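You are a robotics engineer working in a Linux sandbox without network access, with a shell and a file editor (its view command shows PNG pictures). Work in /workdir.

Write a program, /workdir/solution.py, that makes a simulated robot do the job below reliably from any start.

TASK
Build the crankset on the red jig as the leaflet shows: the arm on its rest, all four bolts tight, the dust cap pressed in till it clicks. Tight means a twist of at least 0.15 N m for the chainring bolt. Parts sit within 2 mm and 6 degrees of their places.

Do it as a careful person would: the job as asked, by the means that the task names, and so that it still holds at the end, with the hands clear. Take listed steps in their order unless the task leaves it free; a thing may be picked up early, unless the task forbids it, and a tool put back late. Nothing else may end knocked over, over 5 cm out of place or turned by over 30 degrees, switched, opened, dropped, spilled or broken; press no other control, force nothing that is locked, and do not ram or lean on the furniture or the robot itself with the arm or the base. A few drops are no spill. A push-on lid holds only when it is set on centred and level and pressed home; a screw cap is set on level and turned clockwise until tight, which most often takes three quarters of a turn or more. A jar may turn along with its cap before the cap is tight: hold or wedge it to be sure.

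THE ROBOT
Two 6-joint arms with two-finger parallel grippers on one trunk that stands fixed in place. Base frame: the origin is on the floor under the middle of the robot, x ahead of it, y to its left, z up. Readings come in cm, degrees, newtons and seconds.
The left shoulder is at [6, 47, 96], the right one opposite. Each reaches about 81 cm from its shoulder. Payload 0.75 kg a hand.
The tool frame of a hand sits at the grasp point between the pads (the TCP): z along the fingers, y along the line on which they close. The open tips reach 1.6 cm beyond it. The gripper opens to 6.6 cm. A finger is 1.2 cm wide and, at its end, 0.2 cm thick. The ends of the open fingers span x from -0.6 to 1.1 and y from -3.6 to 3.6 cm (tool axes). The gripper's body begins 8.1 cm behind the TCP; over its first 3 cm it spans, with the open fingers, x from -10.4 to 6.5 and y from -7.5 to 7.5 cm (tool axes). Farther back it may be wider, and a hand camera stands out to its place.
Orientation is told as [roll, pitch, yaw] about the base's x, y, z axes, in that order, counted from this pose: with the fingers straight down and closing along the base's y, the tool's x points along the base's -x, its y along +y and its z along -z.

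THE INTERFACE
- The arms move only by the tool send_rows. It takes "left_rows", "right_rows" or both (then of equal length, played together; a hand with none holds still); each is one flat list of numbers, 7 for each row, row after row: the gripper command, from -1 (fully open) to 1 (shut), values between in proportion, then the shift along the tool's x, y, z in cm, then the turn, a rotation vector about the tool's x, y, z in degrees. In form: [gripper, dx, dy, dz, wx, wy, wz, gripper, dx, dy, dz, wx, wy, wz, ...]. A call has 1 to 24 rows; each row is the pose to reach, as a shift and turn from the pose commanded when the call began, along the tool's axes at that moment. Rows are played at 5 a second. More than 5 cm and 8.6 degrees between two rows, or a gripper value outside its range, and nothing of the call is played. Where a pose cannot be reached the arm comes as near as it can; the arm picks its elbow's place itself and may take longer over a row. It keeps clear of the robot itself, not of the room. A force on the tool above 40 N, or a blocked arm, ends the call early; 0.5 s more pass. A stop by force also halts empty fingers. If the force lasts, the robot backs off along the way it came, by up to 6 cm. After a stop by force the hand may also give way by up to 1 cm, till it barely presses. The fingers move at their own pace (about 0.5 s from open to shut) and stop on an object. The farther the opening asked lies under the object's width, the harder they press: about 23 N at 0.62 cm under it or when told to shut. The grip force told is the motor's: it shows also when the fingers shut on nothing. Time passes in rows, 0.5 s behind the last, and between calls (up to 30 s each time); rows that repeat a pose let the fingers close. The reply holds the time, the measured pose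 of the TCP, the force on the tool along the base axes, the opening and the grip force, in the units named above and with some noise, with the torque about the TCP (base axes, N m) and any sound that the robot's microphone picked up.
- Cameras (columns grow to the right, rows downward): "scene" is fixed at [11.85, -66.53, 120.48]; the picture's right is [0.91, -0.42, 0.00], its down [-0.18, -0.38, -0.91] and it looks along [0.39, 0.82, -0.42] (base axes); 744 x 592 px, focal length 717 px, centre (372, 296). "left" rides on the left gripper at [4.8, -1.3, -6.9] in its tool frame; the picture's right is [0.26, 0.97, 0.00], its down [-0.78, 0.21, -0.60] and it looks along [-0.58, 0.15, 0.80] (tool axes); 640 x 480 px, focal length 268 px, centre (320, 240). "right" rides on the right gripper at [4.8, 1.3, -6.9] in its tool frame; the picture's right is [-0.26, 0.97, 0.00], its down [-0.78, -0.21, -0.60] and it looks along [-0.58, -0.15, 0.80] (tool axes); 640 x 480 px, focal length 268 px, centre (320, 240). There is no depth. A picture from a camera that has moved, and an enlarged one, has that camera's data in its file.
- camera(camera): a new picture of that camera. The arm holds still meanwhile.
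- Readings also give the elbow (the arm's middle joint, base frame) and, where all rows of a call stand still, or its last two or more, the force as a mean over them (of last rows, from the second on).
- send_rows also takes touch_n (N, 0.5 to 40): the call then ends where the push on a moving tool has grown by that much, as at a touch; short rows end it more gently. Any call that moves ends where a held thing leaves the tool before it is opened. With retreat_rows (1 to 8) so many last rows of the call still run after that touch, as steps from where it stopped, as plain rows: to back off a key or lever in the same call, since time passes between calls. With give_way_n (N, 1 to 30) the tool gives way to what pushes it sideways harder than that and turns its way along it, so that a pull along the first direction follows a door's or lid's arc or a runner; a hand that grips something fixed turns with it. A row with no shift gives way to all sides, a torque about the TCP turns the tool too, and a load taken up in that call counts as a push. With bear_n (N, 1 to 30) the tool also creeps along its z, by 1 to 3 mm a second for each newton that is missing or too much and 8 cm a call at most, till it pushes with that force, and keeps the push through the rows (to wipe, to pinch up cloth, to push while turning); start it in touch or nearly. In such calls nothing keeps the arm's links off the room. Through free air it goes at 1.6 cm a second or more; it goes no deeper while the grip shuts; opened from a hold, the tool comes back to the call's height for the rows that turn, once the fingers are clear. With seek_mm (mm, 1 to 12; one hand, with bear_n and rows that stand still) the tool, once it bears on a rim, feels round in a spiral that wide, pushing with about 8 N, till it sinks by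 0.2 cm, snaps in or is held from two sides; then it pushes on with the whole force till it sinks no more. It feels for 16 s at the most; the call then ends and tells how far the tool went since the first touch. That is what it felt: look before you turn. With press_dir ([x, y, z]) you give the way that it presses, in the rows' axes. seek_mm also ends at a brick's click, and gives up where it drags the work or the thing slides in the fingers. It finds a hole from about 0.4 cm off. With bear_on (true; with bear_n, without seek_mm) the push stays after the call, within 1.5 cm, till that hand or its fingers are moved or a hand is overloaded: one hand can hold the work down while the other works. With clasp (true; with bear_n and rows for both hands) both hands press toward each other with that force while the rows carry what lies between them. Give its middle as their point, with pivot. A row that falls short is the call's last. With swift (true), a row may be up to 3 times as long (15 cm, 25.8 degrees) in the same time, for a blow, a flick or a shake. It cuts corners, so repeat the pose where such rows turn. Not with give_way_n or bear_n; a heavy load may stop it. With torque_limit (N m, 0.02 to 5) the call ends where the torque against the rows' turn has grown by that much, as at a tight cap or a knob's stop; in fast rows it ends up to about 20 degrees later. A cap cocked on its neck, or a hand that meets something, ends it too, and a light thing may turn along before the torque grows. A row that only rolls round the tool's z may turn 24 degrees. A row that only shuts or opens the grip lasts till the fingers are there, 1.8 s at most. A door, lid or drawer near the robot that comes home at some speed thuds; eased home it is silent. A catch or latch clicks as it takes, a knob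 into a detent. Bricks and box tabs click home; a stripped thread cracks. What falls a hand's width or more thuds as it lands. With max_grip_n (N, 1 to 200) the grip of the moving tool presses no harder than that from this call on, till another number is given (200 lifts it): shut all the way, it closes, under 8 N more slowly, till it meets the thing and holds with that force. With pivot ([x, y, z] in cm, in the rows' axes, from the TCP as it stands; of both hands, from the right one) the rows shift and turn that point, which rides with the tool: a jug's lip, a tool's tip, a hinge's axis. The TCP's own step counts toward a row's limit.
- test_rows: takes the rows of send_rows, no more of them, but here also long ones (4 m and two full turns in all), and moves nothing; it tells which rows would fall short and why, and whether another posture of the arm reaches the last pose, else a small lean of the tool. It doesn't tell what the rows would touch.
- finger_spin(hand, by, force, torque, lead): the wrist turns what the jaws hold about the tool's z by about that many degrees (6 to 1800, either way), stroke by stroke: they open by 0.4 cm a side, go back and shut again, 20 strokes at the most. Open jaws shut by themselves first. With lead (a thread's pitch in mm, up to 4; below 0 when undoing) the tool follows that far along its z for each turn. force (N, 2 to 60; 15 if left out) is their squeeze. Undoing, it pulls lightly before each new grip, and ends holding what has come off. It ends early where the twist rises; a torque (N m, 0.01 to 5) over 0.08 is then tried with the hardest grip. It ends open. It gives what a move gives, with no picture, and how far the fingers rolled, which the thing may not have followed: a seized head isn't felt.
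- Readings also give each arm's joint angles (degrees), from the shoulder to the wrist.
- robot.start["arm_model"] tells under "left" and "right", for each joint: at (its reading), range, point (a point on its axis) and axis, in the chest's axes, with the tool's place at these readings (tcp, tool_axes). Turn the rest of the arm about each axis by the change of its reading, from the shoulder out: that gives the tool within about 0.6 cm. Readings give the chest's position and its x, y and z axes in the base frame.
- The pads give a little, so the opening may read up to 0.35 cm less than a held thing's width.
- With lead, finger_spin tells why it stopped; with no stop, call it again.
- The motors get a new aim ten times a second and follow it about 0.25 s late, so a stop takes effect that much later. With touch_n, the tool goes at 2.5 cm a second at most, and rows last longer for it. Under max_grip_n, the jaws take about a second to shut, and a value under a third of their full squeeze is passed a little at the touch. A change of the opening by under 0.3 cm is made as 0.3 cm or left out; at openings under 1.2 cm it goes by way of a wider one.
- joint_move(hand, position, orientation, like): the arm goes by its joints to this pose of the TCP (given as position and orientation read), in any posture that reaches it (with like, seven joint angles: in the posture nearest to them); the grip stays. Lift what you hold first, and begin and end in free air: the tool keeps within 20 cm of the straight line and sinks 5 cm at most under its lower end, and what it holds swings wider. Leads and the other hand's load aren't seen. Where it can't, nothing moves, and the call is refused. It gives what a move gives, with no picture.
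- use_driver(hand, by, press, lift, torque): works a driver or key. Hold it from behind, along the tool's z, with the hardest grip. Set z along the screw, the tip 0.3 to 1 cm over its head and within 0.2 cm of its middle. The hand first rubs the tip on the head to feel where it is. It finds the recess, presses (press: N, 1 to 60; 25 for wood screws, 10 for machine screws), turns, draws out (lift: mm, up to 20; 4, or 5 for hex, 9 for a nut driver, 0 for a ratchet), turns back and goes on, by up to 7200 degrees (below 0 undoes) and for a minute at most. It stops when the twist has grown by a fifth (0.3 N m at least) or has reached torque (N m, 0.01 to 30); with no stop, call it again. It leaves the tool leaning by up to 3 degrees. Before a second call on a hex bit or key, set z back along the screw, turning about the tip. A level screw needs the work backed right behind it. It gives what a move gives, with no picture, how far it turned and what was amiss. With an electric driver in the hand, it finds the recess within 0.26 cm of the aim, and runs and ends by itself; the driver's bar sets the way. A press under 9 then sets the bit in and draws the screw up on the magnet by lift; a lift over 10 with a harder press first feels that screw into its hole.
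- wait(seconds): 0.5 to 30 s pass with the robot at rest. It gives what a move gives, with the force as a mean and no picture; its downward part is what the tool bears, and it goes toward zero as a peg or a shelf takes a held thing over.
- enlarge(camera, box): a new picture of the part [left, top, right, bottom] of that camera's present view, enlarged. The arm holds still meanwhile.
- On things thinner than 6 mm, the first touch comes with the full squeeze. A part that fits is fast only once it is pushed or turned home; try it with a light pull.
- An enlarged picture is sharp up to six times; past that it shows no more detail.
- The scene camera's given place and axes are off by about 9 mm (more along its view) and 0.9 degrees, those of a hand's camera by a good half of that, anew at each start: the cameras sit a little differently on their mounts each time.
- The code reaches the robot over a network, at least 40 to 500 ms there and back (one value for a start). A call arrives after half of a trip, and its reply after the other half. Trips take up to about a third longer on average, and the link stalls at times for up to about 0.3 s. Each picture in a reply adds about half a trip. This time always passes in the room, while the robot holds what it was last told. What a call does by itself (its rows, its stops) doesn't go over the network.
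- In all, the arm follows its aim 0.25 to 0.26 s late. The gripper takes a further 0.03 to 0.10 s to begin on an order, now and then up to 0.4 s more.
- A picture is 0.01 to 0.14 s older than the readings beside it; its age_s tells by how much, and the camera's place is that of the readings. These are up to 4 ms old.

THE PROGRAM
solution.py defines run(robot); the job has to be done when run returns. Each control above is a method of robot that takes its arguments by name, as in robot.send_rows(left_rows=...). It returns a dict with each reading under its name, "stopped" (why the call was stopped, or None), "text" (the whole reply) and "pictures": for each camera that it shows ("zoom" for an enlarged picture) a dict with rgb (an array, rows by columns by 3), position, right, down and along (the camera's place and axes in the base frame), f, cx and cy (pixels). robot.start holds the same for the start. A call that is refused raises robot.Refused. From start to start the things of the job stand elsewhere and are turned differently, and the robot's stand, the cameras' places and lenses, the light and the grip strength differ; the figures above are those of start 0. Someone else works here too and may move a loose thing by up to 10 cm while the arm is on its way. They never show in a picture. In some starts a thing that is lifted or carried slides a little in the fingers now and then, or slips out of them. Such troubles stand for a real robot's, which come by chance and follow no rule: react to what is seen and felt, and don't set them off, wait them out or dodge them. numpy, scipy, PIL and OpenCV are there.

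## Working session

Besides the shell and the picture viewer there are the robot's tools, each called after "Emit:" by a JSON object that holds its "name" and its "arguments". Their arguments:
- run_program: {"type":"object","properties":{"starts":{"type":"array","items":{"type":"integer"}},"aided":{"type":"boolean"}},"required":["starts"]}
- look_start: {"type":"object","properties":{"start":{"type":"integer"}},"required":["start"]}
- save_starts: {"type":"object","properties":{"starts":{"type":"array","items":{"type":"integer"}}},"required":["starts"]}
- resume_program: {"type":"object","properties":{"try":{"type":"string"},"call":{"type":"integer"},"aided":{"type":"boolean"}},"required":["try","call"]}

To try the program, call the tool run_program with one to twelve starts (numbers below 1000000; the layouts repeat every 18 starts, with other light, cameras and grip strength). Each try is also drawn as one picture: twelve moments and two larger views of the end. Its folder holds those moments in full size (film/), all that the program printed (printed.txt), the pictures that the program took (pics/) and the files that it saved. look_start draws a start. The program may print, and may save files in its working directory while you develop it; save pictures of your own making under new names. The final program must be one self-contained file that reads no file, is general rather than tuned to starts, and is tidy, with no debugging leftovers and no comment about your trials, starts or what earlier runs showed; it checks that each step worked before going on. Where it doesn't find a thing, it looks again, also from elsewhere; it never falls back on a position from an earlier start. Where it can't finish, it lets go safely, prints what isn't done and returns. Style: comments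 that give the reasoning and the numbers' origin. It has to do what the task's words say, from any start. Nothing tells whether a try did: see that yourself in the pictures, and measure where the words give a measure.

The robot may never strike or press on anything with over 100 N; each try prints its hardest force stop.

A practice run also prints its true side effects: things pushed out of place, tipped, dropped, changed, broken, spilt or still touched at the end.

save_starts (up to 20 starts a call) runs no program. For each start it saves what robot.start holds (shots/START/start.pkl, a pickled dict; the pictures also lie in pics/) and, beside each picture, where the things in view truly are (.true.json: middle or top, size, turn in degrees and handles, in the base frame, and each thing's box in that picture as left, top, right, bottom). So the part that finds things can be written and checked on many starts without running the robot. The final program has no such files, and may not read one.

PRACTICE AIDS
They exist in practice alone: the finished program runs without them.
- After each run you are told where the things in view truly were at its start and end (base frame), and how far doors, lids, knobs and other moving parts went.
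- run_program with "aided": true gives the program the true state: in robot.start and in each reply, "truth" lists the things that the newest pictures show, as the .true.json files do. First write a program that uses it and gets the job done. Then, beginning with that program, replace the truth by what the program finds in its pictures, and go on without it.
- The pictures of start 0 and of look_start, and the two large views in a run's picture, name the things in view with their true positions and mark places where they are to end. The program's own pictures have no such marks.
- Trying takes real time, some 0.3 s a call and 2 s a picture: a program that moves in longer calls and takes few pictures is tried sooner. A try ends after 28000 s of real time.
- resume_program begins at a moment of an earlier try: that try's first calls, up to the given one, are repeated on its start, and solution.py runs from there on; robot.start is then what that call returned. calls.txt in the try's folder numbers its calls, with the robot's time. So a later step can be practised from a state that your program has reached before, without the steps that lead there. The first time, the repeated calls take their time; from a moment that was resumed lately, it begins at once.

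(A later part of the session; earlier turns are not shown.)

```bash
cd /workdir; cat src/a_geom.py src/b_kin.py src/c_vision.py
```

```text
import cv2
import numpy as np
from scipy.optimize import least_squares
from scipy.spatial.transform import Rotation

cv2.setNumThreads(1)

# ---------------------------------------------------------------------------------------------
# Geometry.  Lengths are in cm, angles in degrees, poses are 4 x 4 matrices.
# ---------------------------------------------------------------------------------------------

inv = np.linalg.inv
norm = np.linalg.norm
UP = np.array([0.0, 0.0, 1.0])
FINGERS_DOWN = np.diag([-1.0, 1.0, -1.0, 1.0])  # the tool at roll = pitch = yaw = 0


def shift(x=0.0, y=0.0, z=0.0):
    m = np.eye(4)
    m[:3, 3] = x, y, z
    return m


def turn(axis, angle):
    """Rotation about the x (0), y (1) or z (2) axis."""
    c, s = np.cos(np.radians(angle)), np.sin(np.radians(angle))
    i, j = (axis + 1) % 3, (axis + 2) % 3
    m = np.eye(4)
    m[i, i], m[i, j], m[j, i], m[j, j] = c, -s, s, c
    return m


def flat(x, y, z, yaw=0.0):
    """Pose of a thing that lies level."""
    return shift(x, y, z) @ turn(2, yaw)


def from_steps(v):
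    """Pose(s) from [shift, rotation vector]."""
    v = np.asarray(v, float)
    m = np.tile(np.eye(4), v.shape[:-1] + (1, 1))
    m[..., :3, :3] = Rotation.from_rotvec(v[..., 3:], degrees=True).as_matrix()
    m[..., :3, 3] = v[..., :3]
    return m


def to_steps(m):
    return np.r_[m[:3, 3], Rotation.from_matrix(m[:3, :3]).as_rotvec(degrees=True)]


def apply(m, points):
    return np.asarray(points, float) @ m[:3, :3].T + m[:3, 3]


def place_of(m):
    return m[:3, 3].copy()


def yaw_of(m):
    return np.degrees(np.arctan2(m[1, 0], m[0, 0]))


def tilt_of(m):
    return np.degrees(np.arccos(np.clip(m[2, 2], -1, 1)))


def wrap(angle, period=360.0):
    return (angle + period / 2) % period - period / 2


def polar(radius, angle, z=0.0):
    a = np.radians(angle)
    return np.stack(np.broadcast_arrays(radius * np.cos(a), radius * np.sin(a), z), -1)


def ball(centre, radius):
    return np.asarray(centre) + radius * np.vstack([np.eye(3), -np.eye(3)])


def frame(x_axis, y_axis, z_axis, origin):
    """The nearest proper pose to three rounded axes."""
    u, _, v = np.linalg.svd(np.array([x_axis, y_axis, z_axis], float).T)
    m = shift(*origin)
    m[:3, :3] = u @ v
    return m


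def tool_axes(heading, lean):
    """Fingers down, but leaning about their closing line so that they point toward `heading`."""
    return turn(2, heading) @ turn(1, -lean) @ FINGERS_DOWN


# ---------------------------------------------------------------------------------------------
# Kinematics.  Link lengths are those of robot.start["arm_model"].
# ---------------------------------------------------------------------------------------------

LINKS = ((2, (0, 0, 0)), (1, (6, 0, 30)), (1, (20, 0, 0)),
         (0, (10, 0, 0)), (1, (10.5, 0, 0)), (0, (9.47, 0, 0)))
UPPER_ARM, FOREARM, HAND = np.hypot(6, 30), 30.0, 19.97
KINK = np.arctan2(6, 30)
FLANGE_TO_TOOL = turn(1, 90)


def forward(shoulder, q):
    """Tool pose for waist, shoulder, elbow, forearm roll, wrist pitch and wrist roll."""
    m = shift(*shoulder)
    for (axis, link), angle in zip(LINKS, q - np.array([0, 0, 90, 0, 0, 0])):
        m = m @ turn(axis, angle) @ shift(*link)
    return m @ FLANGE_TO_TOOL


def wrist_of(tool):
    return tool[..., :3, 3] - HAND * tool[..., :3, 2]


def backward(shoulder, tool):
    """The joint angles for a tool pose (or for each of many), elbow up."""
    x, y, z = np.moveaxis(wrist_of(tool) - shoulder, -1, 0)
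    waist = np.arctan2(y, x)
    bend = np.arccos(np.clip((x * x + y * y + z * z - UPPER_ARM ** 2 - FOREARM ** 2)
                             / (2 * UPPER_ARM * FOREARM), -1, 1))
    lift = (np.arctan2(np.hypot(x, y), z)
            - np.arctan2(FOREARM * np.sin(bend), UPPER_ARM + FOREARM * np.cos(bend)))
    forearm = Rotation.from_euler("ZY", np.c_[waist.ravel(), np.ravel(lift + bend) - np.pi / 2])
    r = (forearm.inv().as_matrix().reshape(tool.shape[:-2] + (3, 3))
         @ (tool @ FLANGE_TO_TOOL.T)[..., :3, :3])
    s = np.where(r[..., 2, 0] > 0, -1, 1)  # the wrist bends down or up, as rolls the forearm less
    return np.degrees(np.stack([waist, lift - KINK, bend + KINK,
                                np.arctan2(s * r[..., 1, 0], -s * r[..., 2, 0]),
                                s * np.arccos(np.clip(r[..., 0, 0], -1, 1)),
                                np.arctan2(s * r[..., 0, 1], s * r[..., 0, 2])], -1))


class Model:
    """One arm's geometry: what its joint readings mean, and where its camera sits."""

    def __init__(self, side):
        self.side = side
        self.shoulder = np.array([6.0, 47.0 if side == "left" else -47.0, 96.0])
        self.mount = nominal_mount(side)
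        self.gains = np.ones(3, np.float32)
        self.width = 6.6
        self.set_offsets(np.zeros(6))

    def set_offsets(self, offsets):
        """The joints' zeros turn the hand by degrees, yet its tips are read right within mm."""
        q = np.array([0, 10, 80, 0, 90, 0.0])
        self.offsets = offsets
        self.base = self.shoulder + (forward(self.shoulder, q)
                                     - forward(self.shoulder, q + offsets))[:3, 3]

    def set_level(self, rise):
        """Make both arms agree on the table's height."""
        self.base = self.base + rise * UP

    def true_pose(self, q):
        return forward(self.base, q + self.offsets)

    def joints_for(self, tool):
        return backward(self.base, tool) - self.offsets


def nominal_mount(side):
    """Hand camera in the tool frame, as the pictures' data give it."""
    s = 1 if side == "right" else -1
    return frame((-0.256 * s, 0.967, 0), (-0.776, -0.205 * s, -0.597),
                 (-0.577, -0.153 * s, 0.802), (4.785, 1.265 * s, -6.93))


def read_pose(reply, side):
    m = shift(*reply[side + "_position"])
    m[:3, :3] = Rotation.from_euler("xyz", reply[side + "_orientation"], degrees=True).as_matrix()
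    return m @ FINGERS_DOWN


def camera_pose(picture):
    return frame(picture["right"], picture["down"], picture["along"], picture["position"])


# ---------------------------------------------------------------------------------------------
# Seeing.  The metal parts mirror their surroundings, so they are found by their edges: a shape
# is a list of edge points with their directions, which is matched and then fitted to a picture.
# ---------------------------------------------------------------------------------------------


def arc(centre, radius, count, start=0.0, end=360.0):
    a = start + (np.arange(count) + 0.5) * (end - start) / count
    return np.c_[np.asarray(centre) + polar(radius, a), polar(np.sign(end - start), a + 90)]


def segment(a, b, count, margin=0.1):
    a, b = np.asarray(a, float), np.asarray(b, float)
    t = np.linspace(margin, 1 - margin, count)[:, None] if count != 1 else np.array([[0.5]])
    return np.c_[a + t * (b - a), np.tile((b - a) / norm(b - a), (count, 1))]


def moved(m, edges):
    return np.c_[apply(m, edges[:, :3]), edges[:, 3:] @ m[:3, :3].T]


def prism(corners, bottom, top, eye, count, margin=0.1):
    """Top edges of an upright prism (corners counter-clockwise), and the foot where it shows."""
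    edges = []
    for a, b in zip(corners, np.roll(corners, -1, 0)):
        edges.append(segment((*a[:2], top), (*b[:2], top), count, margin))
        if (eye[0] - a[0]) * (b[1] - a[1]) - (eye[1] - a[1]) * (b[0] - a[0]) > 0:
            edges.append(segment((*a[:2], bottom), (*b[:2], bottom), count, margin))
    return np.vstack(edges)


def plate(outline, bottom, top, eye):
    """Silhouette of a flat plate (material left of its outline): the foot where a wall shows."""
    shows = ((eye - outline[:, :3]) * np.cross(outline[:, 3:], UP)).sum(1) > 0
    edges = outline.copy()
    edges[:, 2] = np.where(shows, bottom, top)
    return edges


def facing(eye, radius, z, count, half=75):
    """The arc of a circle about the z axis that lies toward `eye`."""
    toward = np.degrees(np.arctan2(eye[1], eye[0]))
    return arc((0, 0, z), radius, count, toward - half, toward + half)


def wall(eye, radius, bottom, top, sides, foot):
    """The two side lines of a cylinder about the z axis, and the near arc of its foot."""
    far = np.hypot(eye[0], eye[1])
    if far < 1.3 * radius:
        return np.zeros((0, 6))
    toward, half = np.degrees(np.arctan2(eye[1], eye[0])), np.degrees(np.arccos(radius / far))
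    return np.vstack([segment(polar(radius, a, bottom), polar(radius, a, top), sides, 0.15)
                      for a in (toward - half, toward + half)]
                     + [facing(eye, radius, bottom, foot, half)])


def unhidden(edges, eye, drums):
    """Leave out the points that lie behind upright cylinders (x, y, radius, bottom, top)."""
    p, keep = edges[:, :3], np.ones(len(edges), bool)
    d = eye - p
    a = (d[:, :2] ** 2).sum(1) + 1e-9
    dz = np.where(np.abs(d[:, 2]) < 1e-9, 1e-9, d[:, 2])
    for x, y, radius, bottom, top in drums:
        o = p[:, :2] - (x, y)
        b = (o * d[:, :2]).sum(1)
        room = b * b - a * ((o * o).sum(1) - (radius - 0.01) ** 2)
        root = np.sqrt(np.maximum(room, 0))
        t0, t1 = (bottom + 0.01 - p[:, 2]) / dz, (top - 0.01 - p[:, 2]) / dz
        enter = np.maximum.reduce([(-b - root) / a, np.minimum(t0, t1), 0 * a])
        keep &= (room <= 0) | (enter >= np.minimum((-b + root) / a, np.maximum(t0, t1)))
    return edges[keep]


def behind(points, eye, body, margin=0.0):
    """Which points a convex body hides.  A body: outward normals, and a point on each face."""
    normals, anchors = (np.array(part, float) for part in body)
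    room = (normals * anchors).sum(1) + margin - points @ normals.T
    rate = (eye - points) @ normals.T
    t = room / np.where(np.abs(rate) < 1e-9, 1e-9, rate)
    return np.where(rate < 0, t, 0).max(-1).clip(0) < np.where(rate >= 0, t, 1).min(-1)


def finger_bodies(width):
    return [([(0, 0, 1), (0, -s, -0.097), (0, s, 0.45), (1, 0, 0.215), (-1, 0, 0.352)],
             [(0, 0, 1.6), (0, s * width / 2, 1.6), (0, s * (width / 2 + 0.25), 1.6),
              (0.8, 0, 1.6), (-0.15, 0, 1.6)]) for s in (1, -1)]


def sample(image, at, border=cv2.BORDER_REPLICATE):
    at = at.astype(np.float32)
    if at.ndim == 2:
        return sample(image, at[:, None], border)[:, 0] if len(at) else image[:0, 0]
    return np.concatenate([cv2.remap(image, at[i:i + 30000, :, 0], at[i:i + 30000, :, 1],
                                     cv2.INTER_LINEAR, borderMode=border)
                           for i in range(0, len(at), 30000)])


class View:
    """A hand camera's picture, with the arm's joint angles when it was taken."""

    def __init__(self, arm, picture):
        self.arm, self.width = arm, arm.width
        self.rgb = np.asarray(picture["rgb"])
        self.f = picture["f"]
        self.centre = np.array([picture["cx"], picture["cy"]]) - 0.5
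        self.size = np.array(self.rgb.shape[1::-1])
        self.q = backward(arm.shoulder, camera_pose(picture) @ inv(nominal_mount(arm.side)))
        # The square root evens out edges in light and in shade.
        self.image = cv2.GaussianBlur(np.sqrt(self.rgb.astype(np.float32) / 255), (0, 0), 0.8)
        self.flows = {}

    @property
    def tool(self):
        return self.arm.true_pose(self.q)

    @property
    def camera(self):
        return self.tool @ self.arm.mount

    def project(self, in_camera):
        return self.centre + self.f * in_camera[..., :2] / np.maximum(in_camera[..., 2:], 0.3)

    def pixels(self, points):
        p = np.asarray(points, float)
        return self.project(apply(inv(self.camera), p.reshape(-1, 3))).reshape(p.shape[:-1] + (2,))

    def on_level(self, pixels, z):
        """Where the rays through these pixels meet the level z."""
        c, p = self.camera, (np.asarray(pixels, float) - self.centre) / self.f
        rays = np.concatenate([p, np.ones(p.shape[:-1] + (1,))], -1) @ c[:3, :3].T
        return c[:3, 3] + rays * ((z - c[2, 3]) / np.minimum(rays[..., 2:], -1e-3))

    def shows(self, points, margin=0.04):
        """Which of these points lie in the picture and not behind a finger."""
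        u = self.pixels(points)
        seen = np.all((u > 3) & (u < self.size - 4), -1)
        for body in finger_bodies(self.width):
            seen &= ~behind(apply(inv(self.tool), points), self.arm.mount[:3, 3], body, margin)
        return seen

    def trace(self, m, edges):
        """Pixels and picture normals of edge points whose frame is m in the camera's."""
        u = self.project(apply(m, edges[:, :3]))
        d = self.project(apply(m, edges[:, :3] + 0.01 * edges[:, 3:])) - u
        d /= norm(d, axis=1)[:, None] + 1e-12
        return u, np.c_[d[:, 1], -d[:, 0]]

    def edges_of(self, shape, pose):
        edges = shape(apply(inv(pose), self.camera[:3, 3]))
        return edges[self.shows(apply(pose, edges[:, :3]))]

    def scale(self, point):
        """Pixels to the cm at that point."""
        return self.f / max(apply(inv(self.camera), point)[2], 1.0)

    def flow(self, blur):
        """Edge direction at each pixel (as a doubled angle), the same for weak and strong edges."""
        if blur not in self.flows:
            if 0 not in self.flows:
                gx, gy = (cv2.Sobel(self.image, -1, *k, scale=1 / 8) for k in ((1, 0), (0, 1)))
                xx, xy, yy = (gx * gx).sum(2), (gx * gy).sum(2), (gy * gy).sum(2)
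                grain = 6 * np.median((xx + yy)[::4, ::4]) + 4e-5
                self.flows[0] = np.dstack([xx - yy, 2 * xy]) / (xx + yy + grain)[..., None]
            if blur:
                self.flows[blur] = cv2.GaussianBlur(self.flows[0], (0, 0), blur)
        return self.flows[blur]

    def nearest_edges(self, u, n, reach, image=None):
        """The strongest step within `reach` pixels along each normal; near ones count more."""
        s = np.arange(-np.ceil(reach) - 1.5, np.ceil(reach) + 1.51, 0.5)
        v = sample(self.image if image is None else image, u[:, None] + n[:, None] * s[:, None])
        g = (v[:, 4:] - v[:, :-4]) / 2
        g = norm(g, axis=2) if g.ndim == 3 else np.maximum(g, 0)
        s, rows = s[2:-2], np.arange(len(u))
        peaks = (g[:, 1:-1] >= g[:, :-2]) & (g[:, 1:-1] >= g[:, 2:])
        k = np.argmax(peaks * np.sqrt(g[:, 1:-1]) * np.exp(-0.5 * (s[1:-1] / reach) ** 2), 1) + 1
        a, b, c = g[rows, k - 1], g[rows, k], g[rows, k + 1]
        off = s[k] + 0.5 * np.clip(0.5 * (a - c) / np.minimum(a - 2 * b + c, -1e-9), -1, 1)
        found = u + n * off[:, None]
        along = (sample(self.flow(0), found) * doubled(n)).sum(1)
        return found, peaks[rows, k - 1] & (along > 0.35)


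def doubled(n):
    return np.stack([n[..., 0] ** 2 - n[..., 1] ** 2, 2 * n[..., 0] * n[..., 1]], -1)


def likeness(view, edges, poses, blur):
    """For each of many poses, how well the picture's edges run along the shape's (-1 to 1)."""
    m = (inv(view.camera) @ poses).astype(np.float32)
    e = edges.astype(np.float32)
    p = e[:, :3] @ m[:, :3, :3].transpose(0, 2, 1) + m[:, None, :3, 3]
    t = e[:, 3:] @ m[:, :3, :3].transpose(0, 2, 1)
    d = t[..., :2] * p[..., 2:] - p[..., :2] * t[..., 2:]
    d /= np.sqrt(d[..., :1] ** 2 + d[..., 1:] ** 2) + 1e-9
    seen = sample(view.flow(blur), view.project(p), cv2.BORDER_CONSTANT)
    return -(seen * doubled(d)).sum((1, 2)) / max(len(edges), 1)


def climb(score, spread, count=500, rounds=6):
    """Cross-entropy search: draw around the best guesses so far.  score(guesses, 0..1)."""
    rng, spread = np.random.default_rng(0), np.asarray(spread, float)
    guesses = rng.normal(size=(3 * count, len(spread))) * spread
    guesses[0] = 0
    for i in range(rounds):
        best = guesses[np.argsort(-score(guesses, i / rounds))[:30]]
        scatter = 0.4 * np.cov(best.T) + np.diag(spread ** 2) * 1e-4 + 1e-12 * np.eye(len(spread))
        noise = rng.normal(size=(count, len(spread))) @ np.linalg.cholesky(scatter).T
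        guesses = np.vstack([best, best[rng.integers(30, size=count)] + noise])
    return guesses[np.argmax(score(guesses, 0.999))]


class Fit:
    """A shape's pose, the share of its edge points that were found, and those points."""

    def __init__(self, pose, share, seen, sights):
        self.pose, self.share, self.seen, self.sights = pose, share, seen, sights


def fit(views, shape, pose, spread, reaches=(4, 3, 2, 2), prior=None, image=None):
    """Draw a shape onto the nearest edges.  spread: how far it may leave `prior`, in its axes."""
    prior, weight = pose if prior is None else prior, 1 / np.asarray(spread, float) ** 2
    for reach in reaches:
        sights, total = [], 0
        for view in views:
            edges = view.edges_of(shape, pose)
            total += len(edges)
            if len(edges):
                u, n = view.trace(inv(view.camera) @ pose, edges)
                found, ok = view.nearest_edges(u, n, reach, image)
                sights.append((view, edges[ok, :3], found[ok], n[ok]))
        near = 0
        for _ in range(4):
            h, g, near = np.diag(weight), weight * to_steps(inv(prior) @ pose), 0
            for view, points, found, n in sights:
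                m = inv(view.camera) @ pose
                p = apply(m, points)
                miss = ((view.project(p) - found) * n).sum(1)
                pull = (view.f / p[:, 2:]
                        * np.c_[n, -(n * p[:, :2]).sum(1) / p[:, 2]]) @ m[:3, :3]
                j = np.c_[pull, np.radians(np.cross(points, pull))]
                # Neighbouring points err alike, so all of them count as some 30 free ones.
                sigma = max(0.5, reach / 4)
                w = min(1, 30 / max(len(miss), 1)) / (sigma ** 2 + miss ** 2)
                h, g = h + j.T @ (w[:, None] * j), g + j.T @ (w * miss)
                near += (np.abs(miss) < max(0.8, 0.012 * view.scale(pose[:3, 3]))).sum()
            pose = pose @ from_steps(-np.linalg.solve(h, g))
    return Fit(pose, near / max(total, 1), total, sights)


def find(view, shape, guess, spread, prior_spread=None, count=500):
    """Search about a guess, then fit.  The shape is searched in all axes with a spread."""
    spread = np.asarray(spread, float)
    edges = view.edges_of(shape, guess)
    if len(edges) < 8:
        return Fit(guess, 0.0, len(edges), [])
    edges = edges[::max(1, len(edges) // 110)]
    coarse = 4 if view.scale(guess[:3, 3]) * spread[:2].max() > 12 else 2

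    def score(steps, stage):
        blur = (coarse, 2, 1)[int(3 * stage)]
        return (likeness(view, edges, guess @ from_steps(steps), blur)
                - 0.002 * ((steps / spread) ** 2).sum(1))

    pose = guess @ from_steps(climb(score, spread, count))
    return fit([view], shape, pose, spread if prior_spread is None else prior_spread,
               (3, 2, 2), guess)


def scan(view, shape, guess, radius, yaws=(0,), keep=3):
    """The likeliest level poses within `radius` of a guess, best first."""
    step = 2.5 / view.scale(guess[:3, 3])
    line = np.arange(-radius, radius + step, step)
    grid = np.stack(np.meshgrid(line, line), -1).reshape(-1, 2)
    moves = from_steps(np.c_[grid, np.zeros((len(grid), 4))])
    scores = []
    for yaw in yaws:
        pose = guess @ turn(2, yaw)
        edges = shape(apply(inv(pose), view.camera[:3, 3]))
        scores.append(likeness(view, edges[::max(1, len(edges) // 60)], moves @ pose, 2))
    scores, poses = np.array(scores), []
    for _ in range(keep):
        k, i = np.unravel_index(np.argmax(scores), scores.shape)
        poses.append(moves[i] @ guess @ turn(2, yaws[k]))
        alike = np.abs(wrap(np.array(yaws) - yaws[k])) < 45
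        scores[np.ix_(alike, norm(grid - grid[i], axis=1) < max(0.3, 3 * step))] = -1
    return poses
```

```bash
cd /workdir; cat src/d_shapes.py src/f_room.py
```

```text
# ---------------------------------------------------------------------------------------------
# The things of the job, with their measured sizes.  A shape gives the edges seen from `eye`.
# ---------------------------------------------------------------------------------------------

TABLE = 74.0
HOLE_ANGLES = (45.0, 135.0, 225.0, 315.0)
HOLES = polar(5.2, np.array(HOLE_ANGLES))  # a 104 mm bolt circle

# Jig: origin on the table amid the four posts, x toward the rest.
PLATE = np.array([(-6.18, -6.18), (18.98, -6.18), (18.98, 6.18), (-6.18, 6.18)])
PLATE_TOP, POST_TOP, POST_RADIUS = 1.16, 4.2, 1.205
POCKET_FLATS = 1.44
REST_X, REST_TOP = 14.5, 6.3
JIG_DRUMS = ([(x, y, POST_RADIUS, PLATE_TOP, POST_TOP) for x, y, _ in HOLES]
             + [(REST_X, 0, POST_RADIUS, PLATE_TOP, REST_TOP)])

# Crank board: origin on the table under its middle, x along the crank's arm, y away from us.
BOARD = np.array([(-16.0, -10.0), (16.0, -10.0), (16.0, 10.0), (-16.0, 10.0)])
BOARD_TOP = 1.7


def hexagon(flats, first_corner=0.0):
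    return polar(flats / np.sqrt(3), first_corner + 60 * np.arange(6))


def finger_edges(width):
    """The three sharp outlines of each finger: its end, its back and its outer front."""
    edges = []
    for s in (1, -1):
        def point(x, out, z):
            return x, s * (width / 2 + out), z
        for a, b, count in ((point(0.78, 0, 1.6), point(-0.15, 0, 1.6), 8),
                            (point(-0.15, 0, 1.6), point(-2.3, 0.594, -4.5), 20),
                            (point(1.68, 1.97, -2.5), point(0.816, 0.244, 1.6), 20)):
            edges.append(segment(*((b, a) if s > 0 else (a, b)), count, 0.8 / count))
    return np.vstack(edges)


def jig_shape(eye):
    edges = [prism(PLATE, 0.2, PLATE_TOP, eye, 22, 0.04), arc((REST_X, 0, REST_TOP), POST_RADIUS, 20)]
    for hole in HOLES:
        edges.append(arc(hole + POST_TOP * UP, POST_RADIUS, 30))
    return unhidden(np.vstack(edges), eye, JIG_DRUMS)


def board_shape(eye):
    return prism(BOARD, 0.25, BOARD_TOP, eye, 36, 0.03)


def about(shape, m):
    """The same shape, told in a frame that lies at m in its own."""
    return lambda eye: moved(inv(m), shape(apply(m, eye)))


NUT_FLATS, FLANGE, NUT_HEIGHT, BARREL = 1.4, 0.3, 1.68, 0.492
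SPACER_RADIUS, SPACER_HEIGHT = 0.79, 0.355
BOLT_LENGTH, SHANK_LENGTH, HEAD_RADIUS, SHANK_RADIUS = 1.9, 1.1, 0.65, 0.39
CAP_RADIUS, CAP_HEIGHT, PLUG_LENGTH = 1.4, 1.3, 0.6
KEY_FLATS, HANDLE_HEIGHT = 0.6, 10.9
HANDLE_BODY = (np.vstack([np.eye(3), -np.eye(3)]), ball(HANDLE_HEIGHT * UP, np.array([4, 0.9, 0.9])))
RING_THICKNESS, SPIDER_THICKNESS, HUB_TOP = 0.3, 0.5, 2.7

# Heights over the table at which the parts sit on the jig.
NUT_SEAT = POST_TOP - FLANGE
NUT_TOP = NUT_SEAT + NUT_HEIGHT
SPACER_SEAT = POST_TOP + RING_THICKNESS
LARGE_RING_SEAT = SPACER_SEAT + 0.4
CRANK_SEAT = LARGE_RING_SEAT + RING_THICKNESS
SPIDER_TOP = CRANK_SEAT + SPIDER_THICKNESS
BOLT_SEAT = SPIDER_TOP - SHANK_LENGTH


def post_shape(eye):
    return np.vstack([arc((0, 0, 0), POST_RADIUS, 48),
                      prism(hexagon(POCKET_FLATS, 30), 0, 0, np.zeros(3), 6, 0.15)])


def barrel_shape(eye, bottom=FLANGE, foot=10):
    """What shows of a sleeve nut above the level `bottom`."""
    return np.vstack([wall(eye, BARREL, bottom, NUT_HEIGHT - 0.15, 7, foot),
                      arc((0, 0, NUT_HEIGHT), 0.437, 28), arc((0, 0, NUT_HEIGHT), 0.372, 24)])


def nut_shape(eye):
    return unhidden(np.vstack([prism(hexagon(NUT_FLATS), 0, FLANGE, eye, 6, 0.15), barrel_shape(eye)]),
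                    eye, [(0, 0, BARREL - 0.01, FLANGE, NUT_HEIGHT - 0.12)])


def nut_side_shape(eye):
    far, near = (0, FLANGE) if eye[2] > 0 else (FLANGE, 0)
    edges = [prism(hexagon(NUT_FLATS), far, near, eye, 5, 0.15), arc((0, 0, 0), 0.372, 16),
             wall(eye, BARREL, FLANGE, NUT_HEIGHT, 16, 0), arc((0, 0, NUT_HEIGHT - 0.06), 0.485, 30)]
    return unhidden(np.vstack(edges), eye, [(0, 0, BARREL - 0.01, FLANGE, NUT_HEIGHT - 0.06),
                                            (0, 0, NUT_FLATS / 2, 0, FLANGE)])


def spacer_shape(eye):
    return np.vstack([arc((0, 0, SPACER_HEIGHT), SPACER_RADIUS, 48),
                      wall(eye, SPACER_RADIUS, 0, SPACER_HEIGHT, 0, 18),
                      arc((0, 0, SPACER_HEIGHT), 0.565, 30)])


def head_shape(eye):
    """A bolt's head: its rounded rim shows as the flat's edge in front, as an outline behind."""
    return np.vstack([facing(-eye, 0.639, 1.86, 24, 85), facing(eye, 0.591, BOLT_LENGTH, 20, 80),
                      wall(eye, HEAD_RADIUS, SHANK_LENGTH, 1.8, 6, 18),
                      arc((0, 0, BOLT_LENGTH), 0.373, 24)])


def recess_shape(eye):
    """The hexagonal recess in a bolt's head, a corner toward x."""
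    corners, mouth, floor = hexagon(KEY_FLATS), BOLT_LENGTH - 0.065, BOLT_LENGTH - 0.42
    deep = np.vstack([prism(corners, floor, floor, np.zeros(3), 6, 0.15)]
                     + [segment(c + floor * UP, c + mouth * UP, 6, 0.15) for c in corners])
    through = deep[:, :3] + (eye - deep[:, :3]) * (mouth - deep[:, 2:3]) / (eye[2] - deep[:, 2:3])
    shows = (through @ polar(1, np.arange(30, 360, 60)).T).max(1) < KEY_FLATS / 2 - 0.01
    return np.vstack([prism(corners, mouth, mouth, np.zeros(3), 6, 0.15), deep[shows]])


def bolt_shape(eye):
    shank = wall(eye, SHANK_RADIUS, 0.13, SHANK_LENGTH, 6, 10)
    return np.vstack([head_shape(eye), unhidden(shank, eye, [(0, 0, HEAD_RADIUS, SHANK_LENGTH, 1.8)])])


def bolt_side_shape(eye):
    edges = [wall(eye, SHANK_RADIUS, 0, SHANK_LENGTH, 12, 0), arc((0, 0, 0), 0.3, 16),
             wall(eye, HEAD_RADIUS, SHANK_LENGTH, BOLT_LENGTH, 10, 0),
             arc((0, 0, SHANK_LENGTH), HEAD_RADIUS, 30), arc((0, 0, BOLT_LENGTH), 0.6, 30)]
    return unhidden(np.vstack(edges), eye, [(0, 0, SHANK_RADIUS - 0.01, 0, SHANK_LENGTH),
                                            (0, 0, HEAD_RADIUS - 0.01, SHANK_LENGTH, BOLT_LENGTH)])


def cap_shape(eye):
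    return np.vstack([arc((0, 0, CAP_HEIGHT - 0.15), CAP_RADIUS, 48),
                      wall(eye, CAP_RADIUS, PLUG_LENGTH, CAP_HEIGHT - 0.15, 0, 18),
                      arc((0, 0, CAP_HEIGHT), CAP_RADIUS - 0.15, 40)])


def key_shape(eye):
    """The hex key: origin at its tip, x along the handle and toward a corner of the shaft."""
    corners = hexagon(KEY_FLATS)
    shows = polar(1, np.arange(30, 360, 60)) @ eye > KEY_FLATS / 2
    shaft = [segment(corners[i], corners[(i + 1) % 6], 5, 0.2) for i in np.flatnonzero(shows)]
    for corner in corners[shows != np.roll(shows, 1)]:
        shaft += [segment(corner, corner + 2 * UP, 14), segment(corner + 2 * UP, corner + 8.6 * UP, 14)]
    shaft = np.vstack(shaft + [wall(eye, 0.68, 8.7, 10, 4, 0)])
    bar = shift(z=HANDLE_HEIGHT) @ turn(1, 90)
    edges = [shaft[~behind(shaft[:, :3], eye, HANDLE_BODY)],
             moved(bar, wall(apply(inv(bar), eye), 0.93, -4.3, 4.3, 14, 0))]
    for end in (-1, 1):  # the outline of a box's end whose edges are rounded by 0.65
        ray = np.array([3.35 * end, 0, HANDLE_HEIGHT]) - eye
        across = np.cross(ray, (end, 0, 0))
        axes = np.array([v / norm(v) for v in (np.cross(across, ray), across)])
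        normals = polar(1, np.linspace(-55, 55, 9))[:, :2] @ axes
        points = eye + ray + 0.65 * normals + np.clip(3 * normals, -1, 1) * (0, 0.25, 0.25)
        edges.append(np.c_[points, np.cross(normals, ray / norm(ray))])
    return np.vstack(edges)


def lobe_shape(eye):
    """The end of one of the spider's arms, in a sleeve nut's frame with x outward."""
    lobe = moved(shift(-5.2, 0, SPIDER_TOP - NUT_SEAT), LOBE_OUTLINE)
    return np.vstack([plate(lobe, lobe[0, 2] - SPIDER_THICKNESS, lobe[0, 2], eye),
                      arc((0, 0, lobe[0, 2]), 0.53, 24), arc((0, 0, NUT_HEIGHT), 0.372, 24)])


def hub_shape(eye):
    """What a cap held over the hub leaves to be seen."""
    return np.vstack([facing(eye, 1.87, HUB_TOP, 40, 100), facing(eye, 1.145, HUB_TOP, 30, 60)])


def stack_shape(level):
    """The jig with its four nuts, of which all above `level` shows."""
    def shape(eye):
        nuts = [moved(shift(*seat), barrel_shape(eye - seat, level - NUT_SEAT, 0))
                for seat in HOLES + NUT_SEAT * UP]
        return np.vstack(nuts + [jig_shape(eye)[::2]] * (level == POST_TOP))
    return shape


def ring_shape(teeth, inner, pitch, tip):
    """A chainring: origin in the middle of its underside, holes at 45 degrees to the axes."""
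    outline = []
    for hole, a in zip(HOLES, HOLE_ANGLES):
        outline += [arc(hole, 0.545, 14, 360, 0), arc(hole, 0.93, 10, a + 105, a + 255),
                    arc((0, 0, 0), inner, 14, a + 76, a + 14)]
    for a in np.arange(teeth) * 360 / teeth:
        outline += [arc(polar(pitch, a), 0.408, 3, a + 255, a + 105),
                    arc((0, 0, 0), tip, 1, a, a + 360 / teeth)]
    outline = np.vstack(outline)
    return lambda eye: plate(outline, 0, RING_THICKNESS, eye)


LOBE_OUTLINE = np.vstack([segment((2.75, -1.34, 0), (5.33, -1.01, 0), 8),
                          arc((5.2, 0, 0), 1.016, 12, -80, 80),
                          segment((5.33, 1.01, 0), (2.75, 1.34, 0), 8)])
SPIDER_OUTLINE = np.vstack([moved(turn(2, a), LOBE_OUTLINE) for a in HOLE_ANGLES])
SPIDER_HOLES = np.vstack([arc(hole + SPIDER_THICKNESS * UP, 0.53, 16) for hole in HOLES])
ARM_OUTLINE = np.vstack([segment((2, -1.79, 0), (17, -1.14, 0), 26, 0.02),
                         arc((17, 0, 0), 1.14, 10, -85, 85),
                         segment((17, 1.14, 0), (2, 1.79, 0), 26, 0.02)])
ARM_BODY = ([(0, 0, 1), (0, 0, -1), (-1, 0, 0), (1, 0, 0), (0.04, 1, 0), (0.04, -1, 0)],
            [(0, 0, 2.6), (0, 0, 1.1), (0, 0, 0), (18, 0, 0), (0, 1.9, 0), (0, -1.9, 0)])


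def crank_shape(eye):
    """The crank: origin amid the spider's underside, x along the arm."""
    spider = np.vstack([plate(SPIDER_OUTLINE, 0.02, SPIDER_THICKNESS, eye), SPIDER_HOLES])
    spider = unhidden(spider[~behind(spider[:, :3], eye, ARM_BODY, 0.1)], eye,
                      [(0, 0, 2.0, 0.6, HUB_TOP)])
    return np.vstack([spider, plate(ARM_OUTLINE, 1.23, 2.57, eye), arc((17, 0, 2.57), 0.77, 12),
                      arc((0, 0, HUB_TOP), 1.87, 24), arc((0, 0, HUB_TOP), 1.145, 24)])


# ---------------------------------------------------------------------------------------------
# How each kind of part is taken.  Grasps are tabled by heading (in the part's frame) and lean.
# ---------------------------------------------------------------------------------------------

HEADING_STEP = 10
HEADINGS = np.arange(0, 360, HEADING_STEP)
LEANS = np.arange(0, 56, 5)


def grasp_at(point, heading, lean):
    """The fingers astride `point`, their lowest corners level with it.

    A finger's end runs from x = -0.15 to 0.8.  Leaning, the part goes toward the lower corner.
    """
    sine = np.sin(np.radians(lean))
    drop = (0.475 - 0.4 * abs(sine)) * abs(sine)
    return shift(*(point + drop * UP)) @ tool_axes(heading, lean) @ shift(-0.32 - 0.4 * sine, 0, -1.6)


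class Kind:
    """width: between the pads.  period: the turn that leaves it the same.  blocks: its bulk.
    grip(heading): where the fingers' ends go and which way the hand leans (1 or -1), or None."""

    def __init__(self, name, shape, width, period, blocks, grip):
        self.name, self.shape, self.width, self.period = name, shape, width, period
        self.blocks = np.array(blocks, float)
        self.round = period == HEADING_STEP
        x, _, _, half, _, radius, _, top = self.blocks[0]
        self.middle, self.size = np.array([x, 0, top / 2]), np.hypot(half + radius, top / 2)
        self.small = self.size < 3
        self.depth_tolerance = 0.07 if top < 1 else 0.14
        self.upright, self.forms = self, [self]
        self.grasps = np.tile(np.eye(4), (len(HEADINGS), len(LEANS), 1, 1))
        self.taken = np.array([grip(heading) is not None for heading in HEADINGS])
        for i in np.flatnonzero(self.taken):
            point, way = grip(HEADINGS[i])
            self.grasps[i] = [grasp_at(np.array(point), HEADINGS[i], way * lean) for lean in LEANS]

    def may_lie(self, shape, tilt, height, grip, slant):
        """Add the form in which it lies on its side, its foot toward x and `height` up.

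        The hand comes from the top end's side, `grip` from the foot, camera down or camera up.
        Let go with less than `slant`, the part rocks onto its foot.
        """
        lie = shift(self.middle[2], 0, height) @ turn(1, -tilt) @ turn(2, 30)
        point = (self.middle[2] - grip, 0, 0.12)
        form = Kind(self.name, about(shape, inv(lie)), self.width, 360,
                    [(0, 0, 0, 0.25, 0, 0.75, 0, 1.4)], {0: (point, 1), 180: (point, -1)}.get)
        form.upright, form.slants = self, np.linspace(0, slant, 4)
        form.stood = np.array([shift(z=0.012 * s) @ turn(1, -s) @ turn(2, 30) @ inv(lie)
                               for s in form.slants])
        self.forms.append(form)


def pillar(x, y, radius, bottom, top):
    """A block is (x, y, yaw, half length, half width, corner radius, bottom, top)."""
    return x, y, 0, 0, 0, radius, bottom, top


def rim_grip(radius):
    """A ring is pinched across its rim, midway between two lobes."""
    return lambda h: (polar(radius, h + 90, -0.15), 1) if h % 90 == 0 else None


NUT = Kind("sleeve nut", nut_shape, 2 * BARREL, 60, [pillar(0, 0, 0.8, 0, NUT_HEIGHT)],
           lambda h: ((0, 0, 0.55), 1))
SPACER = Kind("spacer", spacer_shape, 2 * SPACER_RADIUS, HEADING_STEP,
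              [pillar(0, 0, SPACER_RADIUS, 0, SPACER_HEIGHT + 0.2)], lambda h: ((0, 0, 0.0), 1))
BOLT = Kind("bolt", bolt_shape, 2 * HEAD_RADIUS, HEADING_STEP,
            [pillar(0, 0, HEAD_RADIUS, 0, BOLT_LENGTH)], lambda h: ((0, 0, 1.3), 1))
CAP = Kind("dust cap", cap_shape, 2 * CAP_RADIUS, HEADING_STEP,
           [pillar(0, 0, CAP_RADIUS, 0, CAP_HEIGHT)], lambda h: ((0, 0, 0.68), 1))
SMALL_RING = Kind("small chainring", ring_shape(32, 5.5, 6.45, 6.74), 0.95, 90,
                  [pillar(0, 0, 6.74, 0, RING_THICKNESS)], rim_grip(6.05))
LARGE_RING = Kind("large chainring", ring_shape(40, 6.8, 8.06, 8.35), 1.26, 90,
                  [pillar(0, 0, 8.35, 0, RING_THICKNESS)], rim_grip(7.5))
CRANK = Kind("crank", crank_shape, 3.4, 360,
             [(8.5, 0, 0, 8.5, 0, 1.7, 0, HUB_TOP), (0, 0, 45, 5.2, 0, 1.1, 0, SPIDER_THICKNESS),
              (0, 0, 135, 5.2, 0, 1.1, 0, SPIDER_THICKNESS)],
             lambda h: ((4.5, 0, 1.15), 1) if h % 180 == 0 else None)
KEY = Kind("hex key", key_shape, 1.8, 180,
           [(0, 0, 0, 3.1, 0, 0.9, 10, 11.8), pillar(0, 0, 0.35, 0, 10)], lambda h: None)
NUT.may_lie(nut_side_shape, 99, 0.74, 1.1, 24)
BOLT.may_lie(bolt_side_shape, 90, 0.58, 1.6, 6)
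# ---------------------------------------------------------------------------------------------
# Keeping clear.  The room is a list of upright blocks, the hand a list of balls.
# ---------------------------------------------------------------------------------------------

TABLE_BLOCK = np.array([(50, 0, 0, 80, 120, 0, 0, TABLE)], float)
# Each group begins with its slab.  The leaflet stands behind the jig, leaning back.
JIG_BLOCKS = np.array([(6.4, 0, 0, 12.6, 6.2, 0, 0, PLATE_TOP), (0, 27, 0, 22, 8, 0, 0, 22)]
                      + [pillar(*d) for d in JIG_DRUMS])

# The ring board: origin midway between the rings, which lie on two rails.
RING_STAND, RING_SPACING = 2.9, 18.4
RING_BOARD_BLOCKS = np.array([(-0.7, 0, 0, 18.5, 10, 0, 0, BOARD_TOP), (-0.7, 0, 0, 17, 5.5, 0, 0, 2.55)])

# The places on the crank board.  The hex key stands in a holder, its handle across the board;
# it counts as a wall, since the hand comes down from above.
CRANK_STAND = shift(-10.45, 4.6, 2.5)
SPACER_PEGS = [shift(x, -3.6, 2.7) for x in (-2.1, 1.9, 5.9, 9.9)]
BOLT_CUPS = [shift(x, y, 2.0) for x in (-14.1, -10.1) for y in (-7.8, -3.6)]
KEY_STAND, HOLDER_DEPTH = flat(13.5, 5.5, BOARD_TOP, 90), 4.3
BOARD_BLOCKS = np.array([(0, 0, 0, 16, 10, 0, 0, BOARD_TOP), pillar(13.5, 5.5, 1.3, 0, 6.0),
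                         (13.5, 5.5, 90, 3.2, 0, 1.1, 0, 13.6),
                         pillar(-10.45, 4.6, 1.6, 0, 2.5), pillar(4.0, 4.6, 1.2, 0, 3.7)]
                        + [pillar(*p[:2, 3], 0.65, 0, 2.65) for p in SPACER_PEGS]
                        + [pillar(*p[:2, 3], 1.0, 0, 3.1) for p in BOLT_CUPS])

# Balls (x, y, z, radius) in the tool frame, with some margin except at the fingers' ends.
# A finger's y counts from its inner face.
FINGER_BALLS = np.array([(0.1, 0.15, 1.25, 0.3), (0.55, 0.15, 1.25, 0.3), (0.0, 0.4, 0.5, 0.5),
                         (0.65, 0.4, 0.5, 0.5), (0.2, 0.7, -0.6, 1.0), (0.0, 1.3, -2.3, 1.7),
                         (-0.3, 1.8, -4.5, 2.4)])
BODY_BALLS = np.array([(-0.8, y, -7.9, 2.9) for y in (-6.5, -3.3, 0, 3.3, 6.5)]
                      + [(5.3, y, -7.7, 2.0) for y in (-1.4, 1.4)]
                      + [(-8.3, 0, -10.3, 3.6), (-1, 0, -12, 3.8), (0, 0, -16, 3.8), (0, 0, -20, 4)])


def hand_balls(opening):
    finger = FINGER_BALLS + (0, opening / 2, 0, 0)
    return np.vstack([finger, finger * (1, -1, 1, 1), BODY_BALLS])


def placed(pose, blocks):
    """The blocks of a thing that stands at this pose."""
    middles = apply(pose, np.c_[blocks[:, :2], np.zeros(len(blocks))])
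    return np.c_[middles[:, :2], blocks[:, 2] + yaw_of(pose), blocks[:, 3:6],
                 blocks[:, 6:] + middles[:, 2:]]


def corners_of(block):
    """Points that span a block."""
    x, y, yaw, half_x, half_y, radius, bottom, top = block
    rim = polar(1, np.arange(22.5, 360, 45))
    rim = 1.08 * radius * rim + np.sign(rim) * (half_x, half_y, 0)
    return np.vstack([apply(flat(x, y, z, yaw), rim) for z in (bottom, top)])


def within(block, points):
    """Which points lie over or under a block."""
    at = from_steps(np.pad(np.reshape(points, (-1, 3))[:, :2], ((0, 0), (0, 4))))
    return clearance([(*block[:6], -1, 1)], np.zeros((1, 4)), at) < 0


def underside(blocks):
    """Points (as balls) on the lower rims of a thing's blocks."""
    points = [apply(flat(x, y, bottom, yaw), polar(radius, np.arange(0, 360, 45)) + (along, 0, 0))
              for x, y, yaw, half, _, radius, bottom, _ in blocks
              for along in np.linspace(-half, half, int(half) + 1)]
    return np.pad(np.vstack(points), ((0, 0), (0, 1)))


def clearance(blocks, balls, poses):
    """The least gap between the blocks and the balls, for each pose of the balls' frame."""
    poses = np.asarray(poses, np.float32)
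    p = balls[:, :3].astype(np.float32) @ np.swapaxes(poses[..., :3, :3], -1, -2)
    p += poses[..., None, :3, 3]
    least = np.full(p.shape[:-1], np.inf, np.float32)
    low, high = p.reshape(-1, 3).min(0), p.reshape(-1, 3).max(0)
    for x, y, yaw, half_x, half_y, radius, bottom, top in blocks:
        if norm(np.clip((x, y), low[:2], high[:2]) - (x, y)) > half_x + half_y + radius + 7:
            continue  # too far off to matter
        local = np.abs((p[..., :2] - (x, y)) @ turn(2, yaw)[:2, :2]) - (half_x, half_y)
        side = norm(local.clip(0), axis=-1) + local.max(-1).clip(None, 0) - radius
        height = np.maximum(p[..., 2] - top, bottom - p[..., 2])
        gap = np.hypot(side.clip(0), height.clip(0)) + np.maximum(side, height).clip(None, 0)
        least = np.minimum(least, gap)
    return (least - balls[:, 3]).min(-1)
```

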